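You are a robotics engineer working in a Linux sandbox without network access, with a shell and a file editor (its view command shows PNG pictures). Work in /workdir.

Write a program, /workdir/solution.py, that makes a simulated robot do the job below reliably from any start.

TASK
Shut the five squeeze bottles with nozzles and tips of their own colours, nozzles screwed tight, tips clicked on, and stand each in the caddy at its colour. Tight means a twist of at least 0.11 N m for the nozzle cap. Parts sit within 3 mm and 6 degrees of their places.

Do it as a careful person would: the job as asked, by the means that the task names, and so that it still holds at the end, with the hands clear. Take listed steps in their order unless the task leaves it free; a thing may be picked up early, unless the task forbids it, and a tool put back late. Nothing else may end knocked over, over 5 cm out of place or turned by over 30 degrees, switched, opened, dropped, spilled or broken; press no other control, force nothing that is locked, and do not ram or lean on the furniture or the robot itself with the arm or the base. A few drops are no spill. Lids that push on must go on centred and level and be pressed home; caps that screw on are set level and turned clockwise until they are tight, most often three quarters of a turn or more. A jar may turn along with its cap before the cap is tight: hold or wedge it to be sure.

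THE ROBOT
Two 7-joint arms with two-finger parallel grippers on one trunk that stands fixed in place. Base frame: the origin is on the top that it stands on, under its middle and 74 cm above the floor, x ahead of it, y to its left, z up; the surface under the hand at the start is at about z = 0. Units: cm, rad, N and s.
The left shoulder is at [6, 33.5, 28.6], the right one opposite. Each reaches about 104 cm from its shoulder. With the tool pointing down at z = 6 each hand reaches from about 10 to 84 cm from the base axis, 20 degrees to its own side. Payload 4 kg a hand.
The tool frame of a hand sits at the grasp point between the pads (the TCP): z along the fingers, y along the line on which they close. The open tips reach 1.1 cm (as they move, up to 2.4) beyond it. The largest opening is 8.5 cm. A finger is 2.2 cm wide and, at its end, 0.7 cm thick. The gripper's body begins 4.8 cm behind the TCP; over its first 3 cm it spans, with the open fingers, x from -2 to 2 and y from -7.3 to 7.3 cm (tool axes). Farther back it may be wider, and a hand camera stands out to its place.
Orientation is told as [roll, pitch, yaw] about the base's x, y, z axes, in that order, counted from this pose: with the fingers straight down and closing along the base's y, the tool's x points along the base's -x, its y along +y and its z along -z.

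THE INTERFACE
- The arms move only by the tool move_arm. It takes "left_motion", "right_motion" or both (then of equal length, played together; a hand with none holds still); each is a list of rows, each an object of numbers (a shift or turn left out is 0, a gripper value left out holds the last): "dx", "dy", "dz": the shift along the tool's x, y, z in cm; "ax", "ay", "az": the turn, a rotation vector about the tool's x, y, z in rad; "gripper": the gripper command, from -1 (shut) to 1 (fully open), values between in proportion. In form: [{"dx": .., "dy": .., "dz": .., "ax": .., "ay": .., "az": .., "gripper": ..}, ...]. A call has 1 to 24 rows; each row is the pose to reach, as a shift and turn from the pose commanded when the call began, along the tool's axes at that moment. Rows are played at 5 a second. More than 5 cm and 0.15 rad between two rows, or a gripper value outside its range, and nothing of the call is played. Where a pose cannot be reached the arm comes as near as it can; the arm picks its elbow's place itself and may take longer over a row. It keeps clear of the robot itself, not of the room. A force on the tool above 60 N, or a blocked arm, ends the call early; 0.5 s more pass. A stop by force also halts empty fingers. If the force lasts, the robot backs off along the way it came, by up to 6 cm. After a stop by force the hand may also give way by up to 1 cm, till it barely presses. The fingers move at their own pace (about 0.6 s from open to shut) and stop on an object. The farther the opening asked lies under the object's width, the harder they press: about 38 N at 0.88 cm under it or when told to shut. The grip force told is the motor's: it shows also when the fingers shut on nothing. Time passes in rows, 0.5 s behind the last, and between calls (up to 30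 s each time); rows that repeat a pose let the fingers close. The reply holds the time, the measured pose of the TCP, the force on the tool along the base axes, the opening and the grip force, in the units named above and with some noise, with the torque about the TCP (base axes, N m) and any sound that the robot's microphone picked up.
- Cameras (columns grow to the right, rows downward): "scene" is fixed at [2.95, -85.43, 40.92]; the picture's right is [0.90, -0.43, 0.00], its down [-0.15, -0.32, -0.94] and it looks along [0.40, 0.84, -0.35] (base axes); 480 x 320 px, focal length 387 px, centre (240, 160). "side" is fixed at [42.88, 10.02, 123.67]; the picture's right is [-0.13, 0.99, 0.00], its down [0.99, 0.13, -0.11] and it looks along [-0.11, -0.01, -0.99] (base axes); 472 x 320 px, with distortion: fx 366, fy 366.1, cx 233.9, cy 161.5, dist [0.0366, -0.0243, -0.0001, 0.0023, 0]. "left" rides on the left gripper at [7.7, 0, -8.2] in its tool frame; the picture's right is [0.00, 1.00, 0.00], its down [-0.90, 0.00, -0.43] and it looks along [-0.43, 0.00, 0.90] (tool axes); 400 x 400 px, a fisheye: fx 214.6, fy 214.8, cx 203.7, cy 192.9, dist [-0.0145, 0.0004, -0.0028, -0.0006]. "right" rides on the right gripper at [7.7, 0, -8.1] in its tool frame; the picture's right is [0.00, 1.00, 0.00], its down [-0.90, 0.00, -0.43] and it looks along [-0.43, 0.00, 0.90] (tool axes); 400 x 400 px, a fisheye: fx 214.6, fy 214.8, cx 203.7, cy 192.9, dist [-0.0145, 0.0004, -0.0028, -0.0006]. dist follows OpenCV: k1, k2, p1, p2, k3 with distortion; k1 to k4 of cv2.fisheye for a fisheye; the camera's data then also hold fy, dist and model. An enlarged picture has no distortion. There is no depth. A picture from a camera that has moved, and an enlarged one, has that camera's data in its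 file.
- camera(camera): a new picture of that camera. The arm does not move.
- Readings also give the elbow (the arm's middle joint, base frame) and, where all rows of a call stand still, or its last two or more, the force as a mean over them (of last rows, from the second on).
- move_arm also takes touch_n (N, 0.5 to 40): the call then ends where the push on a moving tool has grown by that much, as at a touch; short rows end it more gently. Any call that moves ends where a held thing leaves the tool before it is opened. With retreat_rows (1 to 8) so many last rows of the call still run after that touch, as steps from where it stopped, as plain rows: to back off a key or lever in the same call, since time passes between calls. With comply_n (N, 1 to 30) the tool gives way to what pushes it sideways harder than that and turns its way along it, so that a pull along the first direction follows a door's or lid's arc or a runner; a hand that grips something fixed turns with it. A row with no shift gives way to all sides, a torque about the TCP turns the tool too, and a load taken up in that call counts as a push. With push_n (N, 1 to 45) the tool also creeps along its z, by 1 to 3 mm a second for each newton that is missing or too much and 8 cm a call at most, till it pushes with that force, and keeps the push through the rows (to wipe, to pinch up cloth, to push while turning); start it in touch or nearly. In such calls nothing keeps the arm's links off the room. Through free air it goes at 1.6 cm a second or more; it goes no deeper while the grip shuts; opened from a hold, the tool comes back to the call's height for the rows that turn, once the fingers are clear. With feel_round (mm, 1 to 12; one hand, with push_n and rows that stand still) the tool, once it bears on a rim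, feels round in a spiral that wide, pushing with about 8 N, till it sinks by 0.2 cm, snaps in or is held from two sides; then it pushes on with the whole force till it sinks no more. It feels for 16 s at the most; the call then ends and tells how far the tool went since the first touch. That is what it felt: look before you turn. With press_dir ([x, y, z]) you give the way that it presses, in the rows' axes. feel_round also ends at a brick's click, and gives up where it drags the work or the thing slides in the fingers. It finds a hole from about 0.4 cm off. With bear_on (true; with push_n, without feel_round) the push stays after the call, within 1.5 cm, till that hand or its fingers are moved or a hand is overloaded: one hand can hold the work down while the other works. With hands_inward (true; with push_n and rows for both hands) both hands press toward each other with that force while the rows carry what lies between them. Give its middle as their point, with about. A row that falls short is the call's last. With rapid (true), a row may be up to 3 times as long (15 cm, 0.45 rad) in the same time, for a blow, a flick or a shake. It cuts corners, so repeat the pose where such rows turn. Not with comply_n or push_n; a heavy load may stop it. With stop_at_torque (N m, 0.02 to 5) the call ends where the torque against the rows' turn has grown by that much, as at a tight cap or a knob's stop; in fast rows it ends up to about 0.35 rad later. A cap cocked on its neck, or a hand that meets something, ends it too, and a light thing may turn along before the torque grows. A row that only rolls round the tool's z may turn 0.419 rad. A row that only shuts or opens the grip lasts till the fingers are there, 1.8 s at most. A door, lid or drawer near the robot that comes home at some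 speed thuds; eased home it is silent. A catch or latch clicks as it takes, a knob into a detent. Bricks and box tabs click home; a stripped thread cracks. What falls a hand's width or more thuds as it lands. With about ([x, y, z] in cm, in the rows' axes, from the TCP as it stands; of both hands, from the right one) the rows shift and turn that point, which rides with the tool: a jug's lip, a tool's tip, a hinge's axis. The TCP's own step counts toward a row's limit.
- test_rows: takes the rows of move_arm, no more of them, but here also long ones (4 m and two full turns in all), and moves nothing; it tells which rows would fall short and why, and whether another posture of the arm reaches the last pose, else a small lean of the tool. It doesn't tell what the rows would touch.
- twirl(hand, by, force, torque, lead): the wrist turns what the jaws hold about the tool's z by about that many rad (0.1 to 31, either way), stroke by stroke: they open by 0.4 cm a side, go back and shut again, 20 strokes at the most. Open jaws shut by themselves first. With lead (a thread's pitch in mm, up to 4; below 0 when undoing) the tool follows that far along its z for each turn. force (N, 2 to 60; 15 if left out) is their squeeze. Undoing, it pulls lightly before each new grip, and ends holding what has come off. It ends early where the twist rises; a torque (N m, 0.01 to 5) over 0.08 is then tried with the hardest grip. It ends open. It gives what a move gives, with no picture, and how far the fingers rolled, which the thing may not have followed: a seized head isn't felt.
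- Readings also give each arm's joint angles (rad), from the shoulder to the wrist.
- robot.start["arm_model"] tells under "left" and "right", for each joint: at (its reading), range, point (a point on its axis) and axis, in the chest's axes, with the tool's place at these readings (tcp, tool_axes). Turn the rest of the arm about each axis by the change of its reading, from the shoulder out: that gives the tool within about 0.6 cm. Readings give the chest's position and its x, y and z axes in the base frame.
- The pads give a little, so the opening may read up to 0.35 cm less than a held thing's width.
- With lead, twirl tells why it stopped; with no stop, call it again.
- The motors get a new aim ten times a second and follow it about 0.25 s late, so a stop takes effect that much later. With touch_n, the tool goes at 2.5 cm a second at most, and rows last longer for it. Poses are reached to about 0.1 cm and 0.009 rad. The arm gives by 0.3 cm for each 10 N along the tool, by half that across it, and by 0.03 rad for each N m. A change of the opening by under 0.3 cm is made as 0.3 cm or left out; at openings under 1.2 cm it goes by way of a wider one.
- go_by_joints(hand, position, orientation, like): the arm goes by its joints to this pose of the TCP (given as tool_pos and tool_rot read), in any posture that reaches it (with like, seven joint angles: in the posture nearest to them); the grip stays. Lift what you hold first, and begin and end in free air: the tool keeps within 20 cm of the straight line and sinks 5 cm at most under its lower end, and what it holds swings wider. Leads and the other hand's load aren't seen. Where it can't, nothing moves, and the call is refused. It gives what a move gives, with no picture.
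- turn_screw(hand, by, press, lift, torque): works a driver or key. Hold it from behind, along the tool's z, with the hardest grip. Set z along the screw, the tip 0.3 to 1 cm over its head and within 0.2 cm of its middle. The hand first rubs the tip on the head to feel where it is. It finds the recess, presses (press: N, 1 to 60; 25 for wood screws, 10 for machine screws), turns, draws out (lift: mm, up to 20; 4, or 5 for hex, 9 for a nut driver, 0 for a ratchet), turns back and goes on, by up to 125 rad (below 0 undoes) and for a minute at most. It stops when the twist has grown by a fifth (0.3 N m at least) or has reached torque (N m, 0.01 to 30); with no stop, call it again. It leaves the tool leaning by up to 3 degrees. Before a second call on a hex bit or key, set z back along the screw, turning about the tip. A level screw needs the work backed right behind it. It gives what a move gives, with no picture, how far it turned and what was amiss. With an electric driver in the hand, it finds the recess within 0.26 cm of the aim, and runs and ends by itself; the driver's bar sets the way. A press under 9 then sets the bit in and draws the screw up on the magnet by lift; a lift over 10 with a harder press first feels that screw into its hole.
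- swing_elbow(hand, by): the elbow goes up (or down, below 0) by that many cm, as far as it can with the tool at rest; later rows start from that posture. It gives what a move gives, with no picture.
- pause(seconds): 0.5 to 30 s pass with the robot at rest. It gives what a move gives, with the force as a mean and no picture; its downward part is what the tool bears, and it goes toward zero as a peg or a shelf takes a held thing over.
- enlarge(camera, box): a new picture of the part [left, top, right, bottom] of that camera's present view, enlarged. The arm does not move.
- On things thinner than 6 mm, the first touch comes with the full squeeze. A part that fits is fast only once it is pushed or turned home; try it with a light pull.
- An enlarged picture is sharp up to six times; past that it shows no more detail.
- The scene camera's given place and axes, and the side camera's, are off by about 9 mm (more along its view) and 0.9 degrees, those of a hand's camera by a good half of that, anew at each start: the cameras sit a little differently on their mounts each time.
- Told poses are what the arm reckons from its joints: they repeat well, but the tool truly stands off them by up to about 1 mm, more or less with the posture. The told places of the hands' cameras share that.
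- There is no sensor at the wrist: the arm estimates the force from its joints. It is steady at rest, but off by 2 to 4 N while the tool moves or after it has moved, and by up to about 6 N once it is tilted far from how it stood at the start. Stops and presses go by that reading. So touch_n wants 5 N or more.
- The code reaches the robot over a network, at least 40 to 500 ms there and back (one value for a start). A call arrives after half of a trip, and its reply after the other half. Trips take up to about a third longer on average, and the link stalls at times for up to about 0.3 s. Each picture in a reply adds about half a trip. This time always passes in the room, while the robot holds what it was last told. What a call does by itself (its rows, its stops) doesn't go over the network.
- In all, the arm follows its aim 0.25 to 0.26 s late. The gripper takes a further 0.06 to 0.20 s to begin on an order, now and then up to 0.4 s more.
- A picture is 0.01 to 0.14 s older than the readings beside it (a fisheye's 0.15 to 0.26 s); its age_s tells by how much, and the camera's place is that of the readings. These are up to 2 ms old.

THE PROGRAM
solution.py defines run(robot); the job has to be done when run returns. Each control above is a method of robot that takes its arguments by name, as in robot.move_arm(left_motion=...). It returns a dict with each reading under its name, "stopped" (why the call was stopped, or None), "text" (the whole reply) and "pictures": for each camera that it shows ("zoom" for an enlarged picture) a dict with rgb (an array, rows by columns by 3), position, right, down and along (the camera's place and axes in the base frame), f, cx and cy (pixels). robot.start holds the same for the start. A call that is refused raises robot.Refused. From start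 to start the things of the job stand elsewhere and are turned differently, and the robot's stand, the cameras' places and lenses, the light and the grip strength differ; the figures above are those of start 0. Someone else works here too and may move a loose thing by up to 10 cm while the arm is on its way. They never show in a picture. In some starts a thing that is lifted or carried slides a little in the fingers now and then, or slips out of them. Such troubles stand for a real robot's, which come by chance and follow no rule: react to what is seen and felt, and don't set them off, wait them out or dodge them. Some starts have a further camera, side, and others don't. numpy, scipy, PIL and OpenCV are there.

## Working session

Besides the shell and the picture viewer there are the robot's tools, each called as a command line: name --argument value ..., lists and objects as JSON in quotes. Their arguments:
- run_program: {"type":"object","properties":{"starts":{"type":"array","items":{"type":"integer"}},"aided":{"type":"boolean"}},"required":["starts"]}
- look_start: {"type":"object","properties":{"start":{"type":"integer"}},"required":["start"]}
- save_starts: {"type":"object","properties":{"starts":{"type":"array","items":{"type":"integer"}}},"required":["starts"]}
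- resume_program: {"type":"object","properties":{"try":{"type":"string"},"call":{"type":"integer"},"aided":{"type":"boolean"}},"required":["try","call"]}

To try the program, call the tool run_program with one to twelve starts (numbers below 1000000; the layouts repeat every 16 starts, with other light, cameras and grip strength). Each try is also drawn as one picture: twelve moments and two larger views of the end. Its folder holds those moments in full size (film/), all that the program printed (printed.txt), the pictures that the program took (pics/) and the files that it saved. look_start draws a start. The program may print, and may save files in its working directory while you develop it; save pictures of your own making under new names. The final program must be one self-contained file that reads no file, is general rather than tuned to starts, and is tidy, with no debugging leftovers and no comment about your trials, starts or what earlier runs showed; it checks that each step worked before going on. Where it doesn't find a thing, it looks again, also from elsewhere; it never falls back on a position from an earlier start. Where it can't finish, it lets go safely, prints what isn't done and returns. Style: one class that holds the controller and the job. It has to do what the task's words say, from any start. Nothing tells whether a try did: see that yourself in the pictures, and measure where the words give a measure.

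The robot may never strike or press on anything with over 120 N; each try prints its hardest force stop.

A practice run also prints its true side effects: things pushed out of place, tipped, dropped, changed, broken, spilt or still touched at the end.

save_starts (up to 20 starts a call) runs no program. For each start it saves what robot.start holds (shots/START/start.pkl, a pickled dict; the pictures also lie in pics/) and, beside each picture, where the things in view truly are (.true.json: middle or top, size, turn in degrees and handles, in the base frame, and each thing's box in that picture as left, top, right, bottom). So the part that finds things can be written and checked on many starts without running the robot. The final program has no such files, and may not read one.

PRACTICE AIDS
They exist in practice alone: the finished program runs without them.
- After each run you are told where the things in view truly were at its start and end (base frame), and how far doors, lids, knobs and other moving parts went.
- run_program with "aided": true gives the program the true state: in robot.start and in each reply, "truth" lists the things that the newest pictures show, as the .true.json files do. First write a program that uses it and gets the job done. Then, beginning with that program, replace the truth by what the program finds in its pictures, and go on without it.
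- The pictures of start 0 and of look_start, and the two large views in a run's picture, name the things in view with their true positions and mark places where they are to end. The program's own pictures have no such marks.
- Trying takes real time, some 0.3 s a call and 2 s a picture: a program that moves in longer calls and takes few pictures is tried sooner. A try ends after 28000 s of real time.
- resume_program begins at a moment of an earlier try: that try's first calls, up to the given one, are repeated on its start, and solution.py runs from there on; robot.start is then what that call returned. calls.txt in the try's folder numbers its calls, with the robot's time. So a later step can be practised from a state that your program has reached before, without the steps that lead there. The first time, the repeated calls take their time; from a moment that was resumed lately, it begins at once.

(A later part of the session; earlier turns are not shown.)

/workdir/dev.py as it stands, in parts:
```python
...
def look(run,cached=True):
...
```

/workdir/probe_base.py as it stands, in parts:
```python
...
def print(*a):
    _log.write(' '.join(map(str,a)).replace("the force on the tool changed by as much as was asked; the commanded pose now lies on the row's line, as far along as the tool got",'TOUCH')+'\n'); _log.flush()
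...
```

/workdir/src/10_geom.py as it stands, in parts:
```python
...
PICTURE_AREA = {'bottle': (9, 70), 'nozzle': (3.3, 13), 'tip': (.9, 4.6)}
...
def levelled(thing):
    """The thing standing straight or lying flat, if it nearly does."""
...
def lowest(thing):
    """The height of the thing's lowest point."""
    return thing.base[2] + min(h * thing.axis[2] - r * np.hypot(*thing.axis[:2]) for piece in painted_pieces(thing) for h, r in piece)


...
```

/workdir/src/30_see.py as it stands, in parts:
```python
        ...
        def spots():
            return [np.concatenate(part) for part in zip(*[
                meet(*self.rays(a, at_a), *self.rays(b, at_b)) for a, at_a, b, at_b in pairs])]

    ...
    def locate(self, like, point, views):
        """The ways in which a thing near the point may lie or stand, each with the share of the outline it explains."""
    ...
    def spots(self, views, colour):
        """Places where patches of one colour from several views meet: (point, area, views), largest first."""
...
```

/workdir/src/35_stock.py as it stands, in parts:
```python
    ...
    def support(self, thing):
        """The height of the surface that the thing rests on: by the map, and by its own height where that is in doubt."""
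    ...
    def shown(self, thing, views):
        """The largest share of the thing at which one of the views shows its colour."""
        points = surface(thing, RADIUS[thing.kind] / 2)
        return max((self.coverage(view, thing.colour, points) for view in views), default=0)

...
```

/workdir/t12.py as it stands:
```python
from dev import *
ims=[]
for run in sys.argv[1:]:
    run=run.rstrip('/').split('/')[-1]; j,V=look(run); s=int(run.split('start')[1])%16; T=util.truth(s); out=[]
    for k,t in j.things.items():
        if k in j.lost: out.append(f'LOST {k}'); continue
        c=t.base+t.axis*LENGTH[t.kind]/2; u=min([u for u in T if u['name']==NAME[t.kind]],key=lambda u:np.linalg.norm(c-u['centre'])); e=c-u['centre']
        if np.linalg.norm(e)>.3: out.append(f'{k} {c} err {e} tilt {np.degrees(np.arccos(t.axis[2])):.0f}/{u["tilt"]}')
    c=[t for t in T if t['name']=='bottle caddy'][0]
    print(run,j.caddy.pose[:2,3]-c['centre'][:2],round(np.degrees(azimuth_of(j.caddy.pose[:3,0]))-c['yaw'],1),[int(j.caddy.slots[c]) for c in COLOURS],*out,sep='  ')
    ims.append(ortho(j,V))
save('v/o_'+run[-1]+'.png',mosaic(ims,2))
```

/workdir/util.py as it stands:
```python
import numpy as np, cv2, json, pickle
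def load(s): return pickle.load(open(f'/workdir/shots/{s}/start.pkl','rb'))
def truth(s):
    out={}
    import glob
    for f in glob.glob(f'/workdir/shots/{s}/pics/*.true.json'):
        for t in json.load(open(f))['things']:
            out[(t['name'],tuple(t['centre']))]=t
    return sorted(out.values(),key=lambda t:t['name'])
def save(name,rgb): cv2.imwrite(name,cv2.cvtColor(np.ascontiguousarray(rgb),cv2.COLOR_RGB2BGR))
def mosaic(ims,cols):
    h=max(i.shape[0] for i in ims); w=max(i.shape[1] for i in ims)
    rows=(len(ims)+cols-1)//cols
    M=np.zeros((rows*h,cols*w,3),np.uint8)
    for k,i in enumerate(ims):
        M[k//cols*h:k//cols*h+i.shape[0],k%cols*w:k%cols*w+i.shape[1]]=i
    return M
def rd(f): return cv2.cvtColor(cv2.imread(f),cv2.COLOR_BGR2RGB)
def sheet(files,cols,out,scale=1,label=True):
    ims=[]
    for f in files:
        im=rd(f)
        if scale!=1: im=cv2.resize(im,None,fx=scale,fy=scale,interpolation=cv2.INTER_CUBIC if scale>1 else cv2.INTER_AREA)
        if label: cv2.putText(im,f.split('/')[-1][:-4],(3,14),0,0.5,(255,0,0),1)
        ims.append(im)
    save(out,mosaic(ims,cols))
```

run_program --starts '[8,9,10,11,12,13,14,15]' --aided true

```text
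start 8: the program ran to its end; ended at 111 s after 102 calls; force stops 0; side effects: none; picture: runs/018_start8/film.png
truly, at the start (base frame, cm): bottle caddy middle [37.7, -11.1, 2.1], turned 89.0 degrees; squeeze bottle middle [39.8, 24.3, 6.4], turned -70.0 degrees; squeeze bottle middle [14.4, 28.5, 5.5], turned 172.0 degrees; squeeze bottle middle [40.2, 17.1, 6.4], turned 31.0 degrees; squeeze bottle middle [33.8, 13.9, 6.4], turned 84.0 degrees; squeeze bottle middle [27.0, 18.8, 6.4], turned 172.0 degrees; nozzle cap middle [52.4, -38.6, 1.4], turned 82.0 degrees; tip cap middle [16.3, -49.9, 0.7], turned 54.0 degrees; nozzle cap middle [21.4, -37.4, 1.4], turned 51.0 degrees; tip cap middle [37.8, -65.7, 0.7], turned -146.0 degrees; nozzle cap middle [34.9, -45.9, 2.3], turned 61.0 degrees; tip cap middle [30.0, -25.2, 0.7], turned -147.0 degrees; nozzle cap middle [42.3, -42.8, 2.3], turned -176.0 degrees; tip cap middle [47.6, -23.4, 0.7], turned -27.0 degrees; nozzle cap middle [28.7, -63.4, 1.1], turned 98.0 degrees; tip cap middle [26.4, -49.9, 1.6], turned -22.0 degrees
truly, at the end (base frame, cm): bottle caddy middle [37.7, -11.1, 2.1], turned 89.0 degrees; squeeze bottle middle [39.8, 24.3, 6.4], turned -70.0 degrees; squeeze bottle middle [14.4, 28.5, 5.5], turned 172.0 degrees; squeeze bottle middle [40.2, 17.1, 6.4], turned 31.0 degrees; squeeze bottle middle [33.8, 13.9, 6.4], turned 84.0 degrees; squeeze bottle middle [27.0, 18.8, 6.4], turned 172.0 degrees; nozzle cap middle [52.4, -38.6, 1.4], turned 82.0 degrees; tip cap middle [16.3, -49.9, 0.7], turned 54.0 degrees; nozzle cap middle [21.4, -37.4, 1.4], turned 51.0 degrees; tip cap middle [37.8, -65.7, 0.7], turned -146.0 degrees; nozzle cap middle [34.9, -45.9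, 2.3], turned 61.0 degrees; tip cap middle [30.0, -25.2, 0.7], turned -147.0 degrees; nozzle cap middle [42.3, -42.8, 2.3], turned -176.0 degrees; tip cap middle [47.6, -23.4, 0.7], turned -27.0 degrees; nozzle cap middle [28.7, -63.4, 1.1], turned 98.0 degrees; tip cap middle [26.4, -49.9, 1.6], turned -22.0 degrees
clock 110 calls 102 cpu 26

start 9: the program ran to its end; ended at 111 s after 100 calls; force stops 0; side effects: none; picture: runs/018_start9/film.png
truly, at the start (base frame, cm): bottle caddy middle [30.8, 14.0, 2.1], turned -90.0 degrees; squeeze bottle middle [33.1, 49.4, 6.4], turned -144.0 degrees; squeeze bottle middle [3.3, 42.5, 5.5], turned 46.0 degrees; squeeze bottle middle [32.1, 42.9, 6.4], turned 178.0 degrees; squeeze bottle middle [21.5, 24.2, 5.5], turned 12.0 degrees; squeeze bottle middle [24.8, 45.0, 6.4], turned -105.0 degrees; nozzle cap middle [42.3, 1.4, 1.4], turned -7.0 degrees; tip cap middle [38.0, -1.7, 0.6], turned 45.0 degrees; nozzle cap middle [40.8, -24.6, 2.3], turned -123.0 degrees; tip cap middle [37.8, -11.3, 1.6], turned 174.0 degrees; nozzle cap middle [27.4, -17.7, 2.3], turned 72.0 degrees; nozzle cap middle [35.9, -26.4, 2.3], turned 29.0 degrees; tip cap middle [38.8, -36.2, 0.7], turned -34.0 degrees; nozzle cap middle [16.0, 1.2, 1.4], turned -48.0 degrees; tip cap middle [38.6, 7.8, 0.7], turned 167.0 degrees; paint caddy leaflet middle [55.6, 16.5, 13.3], turned -90.0 degrees
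truly, at the end (base frame, cm): bottle caddy middle [30.8, 14.0, 2.1], turned -90.0 degrees; squeeze bottle middle [33.1, 49.4, 6.4], turned -144.0 degrees; squeeze bottle middle [3.3, 42.5, 5.5], turned 46.0 degrees; squeeze bottle middle [32.1, 42.9, 6.4], turned 178.0 degrees; squeeze bottle middle [21.5, 24.2, 5.5], turned 12.0 degrees; squeeze bottle middle [24.8, 45.0, 6.4], turned -105.0 degrees; nozzle cap middle [42.3, 1.4, 1.4], turned -7.0 degrees; tip cap middle [38.0, -1.7, 0.6], turned 45.0 degrees; nozzle cap middle [40.8, -24.6, 2.3], turned -123.0 degrees; tip cap middle [37.8, -11.3, 1.6], turned 174.0 degrees; nozzle cap middle [27.4, -17.7, 2.3], turned 72.0 degrees; tip cap middle [58.8, -9.0, 0.7], turned -92.0 degrees; nozzle cap middle [35.9, -26.4, 2.3], turned 29.0 degrees; tip cap middle [38.8, -36.2, 0.7], turned -34.0 degrees; nozzle cap middle [16.0, 1.2, 1.4], turned -48.0 degrees; tip cap middle [38.6, 7.8, 0.7], turned 167.0 degrees
clock 109 calls 100 cpu 29

start 10: the program ran to its end; ended at 103 s after 101 calls; force stops 0; side effects: none; picture: runs/018_start10/film.png
truly, at the start (base frame, cm): bottle caddy middle [37.6, 14.5, 2.1], turned 82.0 degrees; squeeze bottle middle [36.6, 47.4, 6.4], turned 19.0 degrees; squeeze bottle middle [29.8, 66.5, 2.1], turned -3.0 degrees; squeeze bottle middle [36.2, 40.1, 6.4], turned 1.0 degrees; squeeze bottle middle [25.0, 32.8, 6.4], turned -142.0 degrees; squeeze bottle middle [23.0, 43.6, 6.4], turned -160.0 degrees; nozzle cap middle [27.5, -34.1, 1.4], turned -86.0 degrees; tip cap middle [55.8, -10.1, 0.7], turned 162.0 degrees; nozzle cap middle [28.4, -16.4, 2.3], turned 171.0 degrees; tip cap middle [34.9, -4.4, 1.6], turned 104.0 degrees; nozzle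 cap middle [35.2, -20.7, 2.3], turned 154.0 degrees; tip cap middle [42.5, -6.7, 1.6], turned 111.0 degrees; nozzle cap middle [36.7, -28.9, 2.3], turned -135.0 degrees; tip cap middle [17.6, -10.4, 0.7], turned -61.0 degrees; nozzle cap middle [47.9, -16.4, 2.3], turned 48.0 degrees; tip cap middle [17.8, 7.3, 0.7], turned 67.0 degrees
truly, at the end (base frame, cm): bottle caddy middle [37.6, 14.5, 2.1], turned 82.0 degrees; squeeze bottle middle [36.6, 47.4, 6.4], turned 19.0 degrees; squeeze bottle middle [29.8, 66.5, 2.1], turned -3.0 degrees; squeeze bottle middle [36.2, 40.1, 6.4], turned 1.0 degrees; squeeze bottle middle [25.0, 32.8, 6.4], turned -142.0 degrees; squeeze bottle middle [23.0, 43.6, 6.4], turned -160.0 degrees; nozzle cap middle [27.5, -34.1, 1.4], turned -86.0 degrees; tip cap middle [55.8, -10.1, 0.7], turned 162.0 degrees; nozzle cap middle [28.4, -16.4, 2.3], turned 171.0 degrees; tip cap middle [34.9, -4.4, 1.6], turned 104.0 degrees; nozzle cap middle [35.2, -20.7, 2.3], turned 154.0 degrees; tip cap middle [42.5, -6.7, 1.6], turned 111.0 degrees; nozzle cap middle [36.7, -28.9, 2.3], turned -135.0 degrees; tip cap middle [17.6, -10.4, 0.7], turned -61.0 degrees; nozzle cap middle [47.9, -16.4, 2.3], turned 48.0 degrees; tip cap middle [17.8, 7.3, 0.7], turned 67.0 degrees
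clock 102 calls 101 cpu 30

start 11: the program ran to its end; ended at 95 s after 101 calls; force stops 0; side effects: none; picture: runs/018_start11/film.png
truly, at the start (base frame, cm): bottle caddy middle [32.8, 11.4, 2.1], turned -31.0 degrees; squeeze bottle middle [33.8, 43.0, 6.4], turned -52.0 degrees; squeeze bottle middle [28.5, 61.6, 2.1], turned 1.0 degrees; squeeze bottle middle [39.8, 35.7, 6.4], turned -85.0 degrees; squeeze bottle middle [17.3, 33.0, 2.1], turned -88.0 degrees; squeeze bottle middle [15.2, 41.1, 2.1], turned 92.0 degrees; nozzle cap middle [32.4, -40.8, 1.4], turned -102.0 degrees; tip cap middle [35.1, -2.1, 0.7], turned 174.0 degrees; nozzle cap middle [42.6, -13.0, 2.3], turned -5.0 degrees; tip cap middle [16.9, -10.6, 0.7], turned -42.0 degrees; nozzle cap middle [33.8, -17.3, 2.3], turned 0.0 degrees; tip cap middle [13.6, -1.4, 0.7], turned -77.0 degrees; nozzle cap middle [47.4, -24.6, 2.3], turned 91.0 degrees; tip cap middle [56.8, -37.4, 0.7], turned -39.0 degrees; nozzle cap middle [21.2, -4.5, 1.4], turned -154.0 degrees; tip cap middle [46.5, -4.2, 0.7], turned -128.0 degrees
truly, at the end (base frame, cm): bottle caddy middle [32.8, 11.4, 2.1], turned -31.0 degrees; squeeze bottle middle [33.8, 43.0, 6.4], turned -52.0 degrees; squeeze bottle middle [28.5, 61.6, 2.1], turned 1.0 degrees; squeeze bottle middle [39.8, 35.7, 6.4], turned -85.0 degrees; squeeze bottle middle [17.3, 33.0, 2.1], turned -88.0 degrees; squeeze bottle middle [15.2, 41.1, 2.1], turned 92.0 degrees; nozzle cap middle [32.4, -40.8, 1.4], turned -102.0 degrees; tip cap middle [35.1, -2.1, 0.7], turned 174.0 degrees; nozzle cap middle [42.6, -13.0, 2.3], turned -5.0 degrees; tip cap middle [16.9, -10.6, 0.7], turned -42.0 degrees; nozzle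 cap middle [33.8, -17.3, 2.3], turned 0.0 degrees; tip cap middle [13.6, -1.4, 0.7], turned -77.0 degrees; nozzle cap middle [47.4, -24.6, 2.3], turned 91.0 degrees; tip cap middle [56.8, -37.4, 0.7], turned -39.0 degrees; nozzle cap middle [21.2, -4.5, 1.4], turned -154.0 degrees; tip cap middle [46.5, -4.2, 0.7], turned -128.0 degrees
clock 95 calls 101 cpu 31

start 12: the program ran to its end; ended at 98 s after 100 calls; force stops 0; side effects: none; picture: runs/018_start12/film.png
truly, at the start (base frame, cm): bottle caddy middle [32.2, 11.5, 2.1], turned -48.0 degrees; squeeze bottle middle [39.3, 43.2, 6.4], turned -115.0 degrees; squeeze bottle middle [24.8, 61.3, 2.1], turned 178.0 degrees; squeeze bottle middle [41.0, 36.4, 6.4], turned -92.0 degrees; squeeze bottle middle [29.4, 31.9, 6.4], turned -40.0 degrees; squeeze bottle middle [26.3, 39.9, 6.4], turned 145.0 degrees; nozzle cap middle [49.7, -31.2, 1.1], turned -25.0 degrees; tip cap middle [44.7, -34.5, 1.5], turned 86.0 degrees; nozzle cap middle [22.3, -39.1, 1.4], turned 75.0 degrees; tip cap middle [31.9, -28.5, 1.5], turned -169.0 degrees; nozzle cap middle [31.8, -21.5, 2.3], turned 126.0 degrees; tip cap middle [29.4, -25.1, 1.5], turned 94.0 degrees; nozzle cap middle [36.0, -38.1, 1.1], turned -39.0 degrees; tip cap middle [19.9, -6.0, 0.7], turned 151.0 degrees; nozzle cap middle [22.1, -18.0, 1.4], turned -89.0 degrees; tip cap middle [42.4, -5.4, 0.7], turned -170.0 degrees
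truly, at the end (base frame, cm): bottle caddy middle [32.2, 11.5, 2.1], turned -48.0 degrees; squeeze bottle middle [39.3, 43.2, 6.4], turned -115.0 degrees; squeeze bottle middle [24.8, 61.3, 2.1], turned 178.0 degrees; squeeze bottle middle [41.0, 36.4, 6.4], turned -92.0 degrees; squeeze bottle middle [29.4, 31.9, 6.4], turned -40.0 degrees; squeeze bottle middle [26.3, 39.9, 6.4], turned 145.0 degrees; nozzle cap middle [49.7, -31.2, 1.1], turned -25.0 degrees; tip cap middle [44.7, -34.5, 1.5], turned 86.0 degrees; nozzle cap middle [22.3, -39.1, 1.4], turned 75.0 degrees; tip cap middle [31.9, -28.5, 1.5], turned -169.0 degrees; nozzle cap middle [31.8, -21.5, 2.3], turned 126.0 degrees; tip cap middle [29.4, -25.1, 1.5], turned 94.0 degrees; nozzle cap middle [36.0, -38.1, 1.1], turned -39.0 degrees; tip cap middle [19.9, -6.0, 0.7], turned 151.0 degrees; nozzle cap middle [22.1, -18.0, 1.4], turned -89.0 degrees; tip cap middle [42.4, -5.4, 0.7], turned -170.0 degrees
clock 97 calls 100 cpu 29

start 13: the program ran to its end; ended at 90 s after 100 calls; force stops 0; side effects: none; picture: runs/018_start13/film.png
truly, at the start (base frame, cm): bottle caddy middle [35.8, 9.0, 2.1], turned -90.0 degrees; squeeze bottle middle [36.3, 41.7, 6.4], turned 80.0 degrees; squeeze bottle middle [15.2, 56.2, 2.1], turned 87.0 degrees; squeeze bottle middle [36.4, 34.9, 6.4], turned -160.0 degrees; squeeze bottle middle [16.4, 29.7, 5.5], turned 21.0 degrees; squeeze bottle middle [24.1, 38.4, 6.4], turned 100.0 degrees; nozzle cap middle [43.4, -3.0, 1.4], turned -8.0 degrees; tip cap middle [24.7, 1.2, 0.7], turned -25.0 degrees; nozzle cap middle [50.4, -15.1, 1.4], turned 75.0 degrees; tip cap middle [24.3, -19.1, 1.6], turned 108.0 degrees; nozzle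 cap middle [30.2, -23.2, 2.3], turned -107.0 degrees; tip cap middle [25.1, -3.9, 0.7], turned -17.0 degrees; nozzle cap middle [33.6, -39.2, 1.4], turned -163.0 degrees; tip cap middle [48.8, -5.9, 0.7], turned -12.0 degrees; nozzle cap middle [42.4, -37.7, 1.4], turned -141.0 degrees; tip cap middle [23.6, 21.5, 0.7], turned -169.0 degrees
truly, at the end (base frame, cm): bottle caddy middle [35.8, 9.0, 2.1], turned -90.0 degrees; squeeze bottle middle [36.3, 41.7, 6.4], turned 80.0 degrees; squeeze bottle middle [15.2, 56.2, 2.1], turned 87.0 degrees; squeeze bottle middle [36.4, 34.9, 6.4], turned -160.0 degrees; squeeze bottle middle [16.4, 29.7, 5.5], turned 21.0 degrees; squeeze bottle middle [24.1, 38.4, 6.4], turned 100.0 degrees; nozzle cap middle [43.4, -3.0, 1.4], turned -8.0 degrees; tip cap middle [24.7, 1.2, 0.7], turned -25.0 degrees; nozzle cap middle [50.4, -15.1, 1.4], turned 75.0 degrees; tip cap middle [24.3, -19.1, 1.6], turned 108.0 degrees; nozzle cap middle [30.2, -23.2, 2.3], turned -107.0 degrees; tip cap middle [25.1, -3.9, 0.7], turned -17.0 degrees; nozzle cap middle [33.6, -39.2, 1.4], turned -163.0 degrees; tip cap middle [48.8, -5.9, 0.7], turned -12.0 degrees; nozzle cap middle [42.4, -37.7, 1.4], turned -141.0 degrees; tip cap middle [23.6, 21.5, 0.7], turned -169.0 degrees
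clock 90 calls 100 cpu 36

start 14: the program ran to its end; ended at 94 s after 100 calls; force stops 0; side effects: none; picture: runs/018_start14/film.png
truly, at the start (base frame, cm): bottle caddy middle [37.1, 8.1, 2.1], turned -85.0 degrees; squeeze bottle middle [38.4, 44.4, 6.4], turned -88.0 degrees; squeeze bottle middle [12.4, 50.9, 5.5], turned 139.0 degrees; squeeze bottle middle [35.7, 36.2, 6.4], turned -103.0 degrees; squeeze bottle middle [21.7, 32.4, 6.4], turned -165.0 degrees; squeeze bottle middle [25.0, 44.8, 6.4], turned -62.0 degrees; nozzle cap middle [22.7, -14.6, 1.4], turned 102.0 degrees; tip cap middle [50.0, -26.2, 0.7], turned 53.0 degrees; nozzle cap middle [24.8, -39.6, 1.4], turned 126.0 degrees; tip cap middle [46.1, -28.8, 1.6], turned -35.0 degrees; nozzle cap middle [33.8, -17.4, 2.3], turned -11.0 degrees; tip cap middle [31.0, -10.0, 1.6], turned 174.0 degrees; nozzle cap middle [28.9, 2.6, 1.4], turned 55.0 degrees; tip cap middle [43.3, -10.5, 1.6], turned 19.0 degrees; nozzle cap middle [28.3, -31.8, 2.3], turned -134.0 degrees; tip cap middle [27.7, 21.2, 0.7], turned -178.0 degrees
truly, at the end (base frame, cm): bottle caddy middle [37.1, 8.1, 2.1], turned -85.0 degrees; squeeze bottle middle [38.4, 44.4, 6.4], turned -88.0 degrees; squeeze bottle middle [12.4, 50.9, 5.5], turned 139.0 degrees; squeeze bottle middle [35.7, 36.2, 6.4], turned -103.0 degrees; squeeze bottle middle [21.7, 32.4, 6.4], turned -165.0 degrees; squeeze bottle middle [25.0, 44.8, 6.4], turned -62.0 degrees; nozzle cap middle [22.7, -14.6, 1.4], turned 102.0 degrees; tip cap middle [50.0, -26.2, 0.7], turned 53.0 degrees; nozzle cap middle [24.8, -39.6, 1.4], turned 126.0 degrees; tip cap middle [46.1, -28.8, 1.6], turned -35.0 degrees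; nozzle cap middle [33.8, -17.4, 2.3], turned -11.0 degrees; tip cap middle [31.0, -10.0, 1.6], turned 174.0 degrees; nozzle cap middle [28.9, 2.6, 1.4], turned 55.0 degrees; tip cap middle [43.3, -10.5, 1.6], turned 19.0 degrees; nozzle cap middle [28.3, -31.8, 2.3], turned -134.0 degrees; tip cap middle [27.7, 21.2, 0.7], turned -178.0 degrees
clock 93 calls 100 cpu 28

start 15: the program ran to its end; ended at 126 s after 102 calls; force stops 0; side effects: none; picture: runs/018_start15/film.png
truly, at the start (base frame, cm): bottle caddy middle [31.3, -2.2, 2.1], turned -12.0 degrees; squeeze bottle middle [30.6, 34.6, 6.4], turned -87.0 degrees; squeeze bottle middle [24.0, 38.2, 6.4], turned 38.0 degrees; squeeze bottle middle [40.4, 25.9, 6.4], turned -81.0 degrees; squeeze bottle middle [17.2, 15.0, 5.5], turned -150.0 degrees; squeeze bottle middle [24.3, 29.0, 6.4], turned 23.0 degrees; nozzle cap middle [24.6, -44.0, 2.3], turned 81.0 degrees; tip cap middle [60.5, -22.3, 0.7], turned -14.0 degrees; nozzle cap middle [21.8, -39.5, 1.4], turned -72.0 degrees; tip cap middle [40.0, -15.1, 0.7], turned -95.0 degrees; nozzle cap middle [34.4, -31.1, 2.3], turned 42.0 degrees; tip cap middle [43.9, -12.8, 0.7], turned 126.0 degrees; nozzle cap middle [24.6, -17.6, 1.1], turned 23.0 degrees; tip cap middle [9.8, -15.2, 0.7], turned 132.0 degrees; nozzle cap middle [34.2, -26.1, 2.3], turned -62.0 degrees; tip cap middle [45.6, -22.0, 1.6], turned -41.0 degrees
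truly, at the end (base frame, cm): bottle caddy middle [31.3, -2.2, 2.1], turned -12.0 degrees; squeeze bottle middle [30.6, 34.6, 6.4], turned -87.0 degrees; squeeze bottle middle [24.0, 38.2, 6.4], turned 38.0 degrees; squeeze bottle middle [40.4, 25.9, 6.4], turned -81.0 degrees; squeeze bottle middle [17.2, 15.0, 5.5], turned -150.0 degrees; squeeze bottle middle [24.3, 29.0, 6.4], turned 23.0 degrees; nozzle cap middle [24.6, -44.0, 2.3], turned 81.0 degrees; tip cap middle [60.5, -22.3, 0.7], turned -14.0 degrees; nozzle cap middle [21.8, -39.5, 1.4], turned -72.0 degrees; tip cap middle [40.0, -15.1, 0.7], turned -95.0 degrees; nozzle cap middle [34.4, -31.1, 2.3], turned 42.0 degrees; tip cap middle [43.9, -12.8, 0.7], turned 126.0 degrees; nozzle cap middle [24.6, -17.6, 1.1], turned 23.0 degrees; tip cap middle [9.8, -15.2, 0.7], turned 132.0 degrees; nozzle cap middle [34.2, -26.1, 2.3], turned -62.0 degrees; tip cap middle [45.6, -22.0, 1.6], turned -41.0 degrees
clock 125 calls 102 cpu 30
```

```bash
cd /workdir && export OMP_NUM_THREADS=1 OPENBLAS_NUM_THREADS=1; cat > t20.py <<'E'
from dev import *
run='017_start4'; j,V=look(run)
for key in (('bottle','teal'),('tip','pink')):
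    like=j.things[key]; low,high=PICTURE_AREA[like.kind]
    for point,area,seen in j.spots(V,like.colour):
        print(key,point,round(area,1),len(seen))
        if low<area<high:
            for t,sh in j.locate(like,point,V):
                l=levelled(t); print('     ',t.base,t.axis,round(sh,2),'low',round(lowest(l),2),j.support(l),round(j.shown(t,V),2))
E
python t20.py; (python t12.py runs/018_start{8,9,10,11} > o1 & python t12.py runs/018_start1[2-5] > o2; wait); cat o1 o2
```

```text
('bottle', 'teal') [21.63 14.11  3.33] 27.6 4
      [20.84 14.35  3.61] [ 0.55 -0.83  0.11] 0.18 low 1.58 0 0.55
      [25.97  6.88  4.75] [-0.58  0.81 -0.03] 0.12 low 2.57 0 0.58
      [21.8  11.01 -1.06] [0.02 0.19 0.98] 0.08 low -1.15 0 0.61
('bottle', 'teal') [ 24.54 -81.66   6.21] 20.0 2
      [ 27.93 -70.72  19.77] [-0.94 -0.04 -0.35] 0.23 low 14.94 0 0.58
      [ 19.36 -69.67  18.16] [ 0.98 -0.18  0.11] 0.24 low 16.14 0 0.36
      [ 24.7  -78.49   8.19] [0.09 0.   1.  ] 0.17 low 8.18 0 0.36
('bottle', 'teal') [18.36 -7.28  1.35] 7.5 4
('bottle', 'teal') [25.24  6.73  4.08] 4.7 6
('bottle', 'teal') [ 13.53 -42.88   0.49] 2.5 5
('bottle', 'teal') [55.99 -2.21  7.27] 2.0 3
('bottle', 'teal') [ 54.56 -15.67   6.41] 1.6 4
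('tip', 'pink') [39.43 35.43  5.66] 21.8 7
('tip', 'pink') [ 45.92 -30.35   2.18] 7.9 5
('tip', 'pink') [42.07  6.35  4.2 ] 5.4 5
('tip', 'pink') [56.68 44.12  0.22] 3.2 5
      [57.05 43.28  0.21] [-0.61  0.74  0.29] 0.57 low -0.17 0 0.97
      [57.04 43.34  0.2 ] [-0.6   0.75  0.28] 0.56 low -0.19 0 0.97
      [56.76 44.35 -0.88] [-0.03  0.    1.  ] 0.31 low -0.88 0 0.92
      [56.86 44.38 -1.24] [-0.02  0.02  1.  ] 0.34 low -1.24 0 0.92
('tip', 'pink') [57.    4.12  8.36] 2.6 4
      [56.19  4.12  7.82] [ 0.89 -0.    0.46] 0.47 low 7.27 0 0.77
      [56.17  4.1   7.78] [0.88 0.02 0.47] 0.46 low 7.24 0 0.77
      [56.93  4.11  9.38] [-0.06 -0.   -1.  ] 0.46 low 7.48 0 0.82
      [56.9   4.11  9.3 ] [-0.06 -0.   -1.  ] 0.46 low 7.41 0 0.82
('tip', 'pink') [ 42.75 -49.63   0.36] 2.4 5
      [ 43.23 -48.76  -0.05] [-0.28 -0.96  0.02] 0.79 low -0.68 0 0.84
      [ 43.21 -48.78  -0.05] [-0.29 -0.96  0.06] 0.77 low -0.64 0 0.86
      [ 42.81 -49.57  -0.36] [-0.08 -0.07  0.99] 0.38 low -0.37 0 0.87
      [ 42.81 -49.54  -0.44] [-0.08 -0.07  0.99] 0.38 low -0.45 0 0.87
('tip', 'pink') [55.05 -8.67  6.38] 2.1 6
      [54.31 -8.64  5.06] [ 0.48 -0.02  0.88] 0.34 low 4.78 0 0.82
      [55.27 -8.68  6.8 ] [-0.51  0.02 -0.86] 0.34 low 4.93 0 0.8
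      [54.85 -8.66  5.1 ] [ 0.08 -0.    1.  ] 0.39 low 5.1 0 0.75
      [54.84 -8.66  5.01] [0.08 0.   1.  ] 0.38 low 5.01 0 0.76
('tip', 'pink') [56.85 17.53  6.57] 1.4 4
      [58.29 17.37  5.95] [-0.95  0.1   0.28] 0.63 low 5.56 0 0.6
      [58.39 17.35  5.89] [-0.95  0.11  0.3 ] 0.63 low 5.29 0 0.6
      [56.68 17.56  6.13] [-0.08  0.02  1.  ] 0.51 low 6.13 0 0.53
      [56.65 17.56  6.05] [-0.08  0.02  1.  ] 0.5 low 6.05 0 0.55
('tip', 'pink') [54.23 -8.61  4.98] 0.8 5
018_start8  [ 0.13 -0.01]  -0.5  [-2, -1, 0, 1, 2]  LOST ('nozzle', 'orange')  LOST ('nozzle', 'teal')  ('nozzle', 'purple') [ 27.76 -64.03   2.  ] err [-0.94 -0.63  0.9 ] tilt 0/116  ('tip', 'purple') [ 26.47 -50.09   0.95] err [ 0.07 -0.19 -0.65] tilt 0/90
018_start9  [-0.2  -0.19]  -0.1  [-2, -1, 0, 1, 2]  LOST ('bottle', 'yellow')  ('bottle', 'teal') [21.53 23.8   5.5 ] err [ 0.03 -0.4   0.  ] tilt 0/0  ('tip', 'orange') [58.8  -9.05  0.65] err [21.    2.25 -0.95] tilt 90/90
018_start10  [0.1  0.08]  -0.4  [-2, -1, 0, 1, 2]
018_start11  [-0.03 -0.17]  0.1  [-2, -1, 0, 1, 2]
018_start12  [-0.11 -0.3 ]  -0.4  [-2, -1, 0, 1, 2]  ('bottle', 'teal') [29.16 31.67  6.4 ] err [-0.24 -0.23  0.  ] tilt 0/0
018_start13  [-0.19  0.06]  0.2  [-2, -1, 0, 1, 2]
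018_start14  [-0.08 -0.07]  -0.7  [-2, -1, 0, 1, 2]  ('bottle', 'purple') [25.33 44.59  5.5 ] err [ 0.33 -0.21 -0.9 ] tilt 0/0
018_start15  [-0.04 -0.24]  -0.2  [-2, -1, 0, 1, 2]
```

```bash
cd /workdir && cp v/o_1.png v/a.png; python - <<'E'
import cv2,numpy as np
a=cv2.imread('/workdir/v/o_1.png'); b=cv2.imread('/workdir/v/o_5.png'); cv2.imwrite('/workdir/v/a.png',np.r_[a,b])
E
```

```text
(no output)
```

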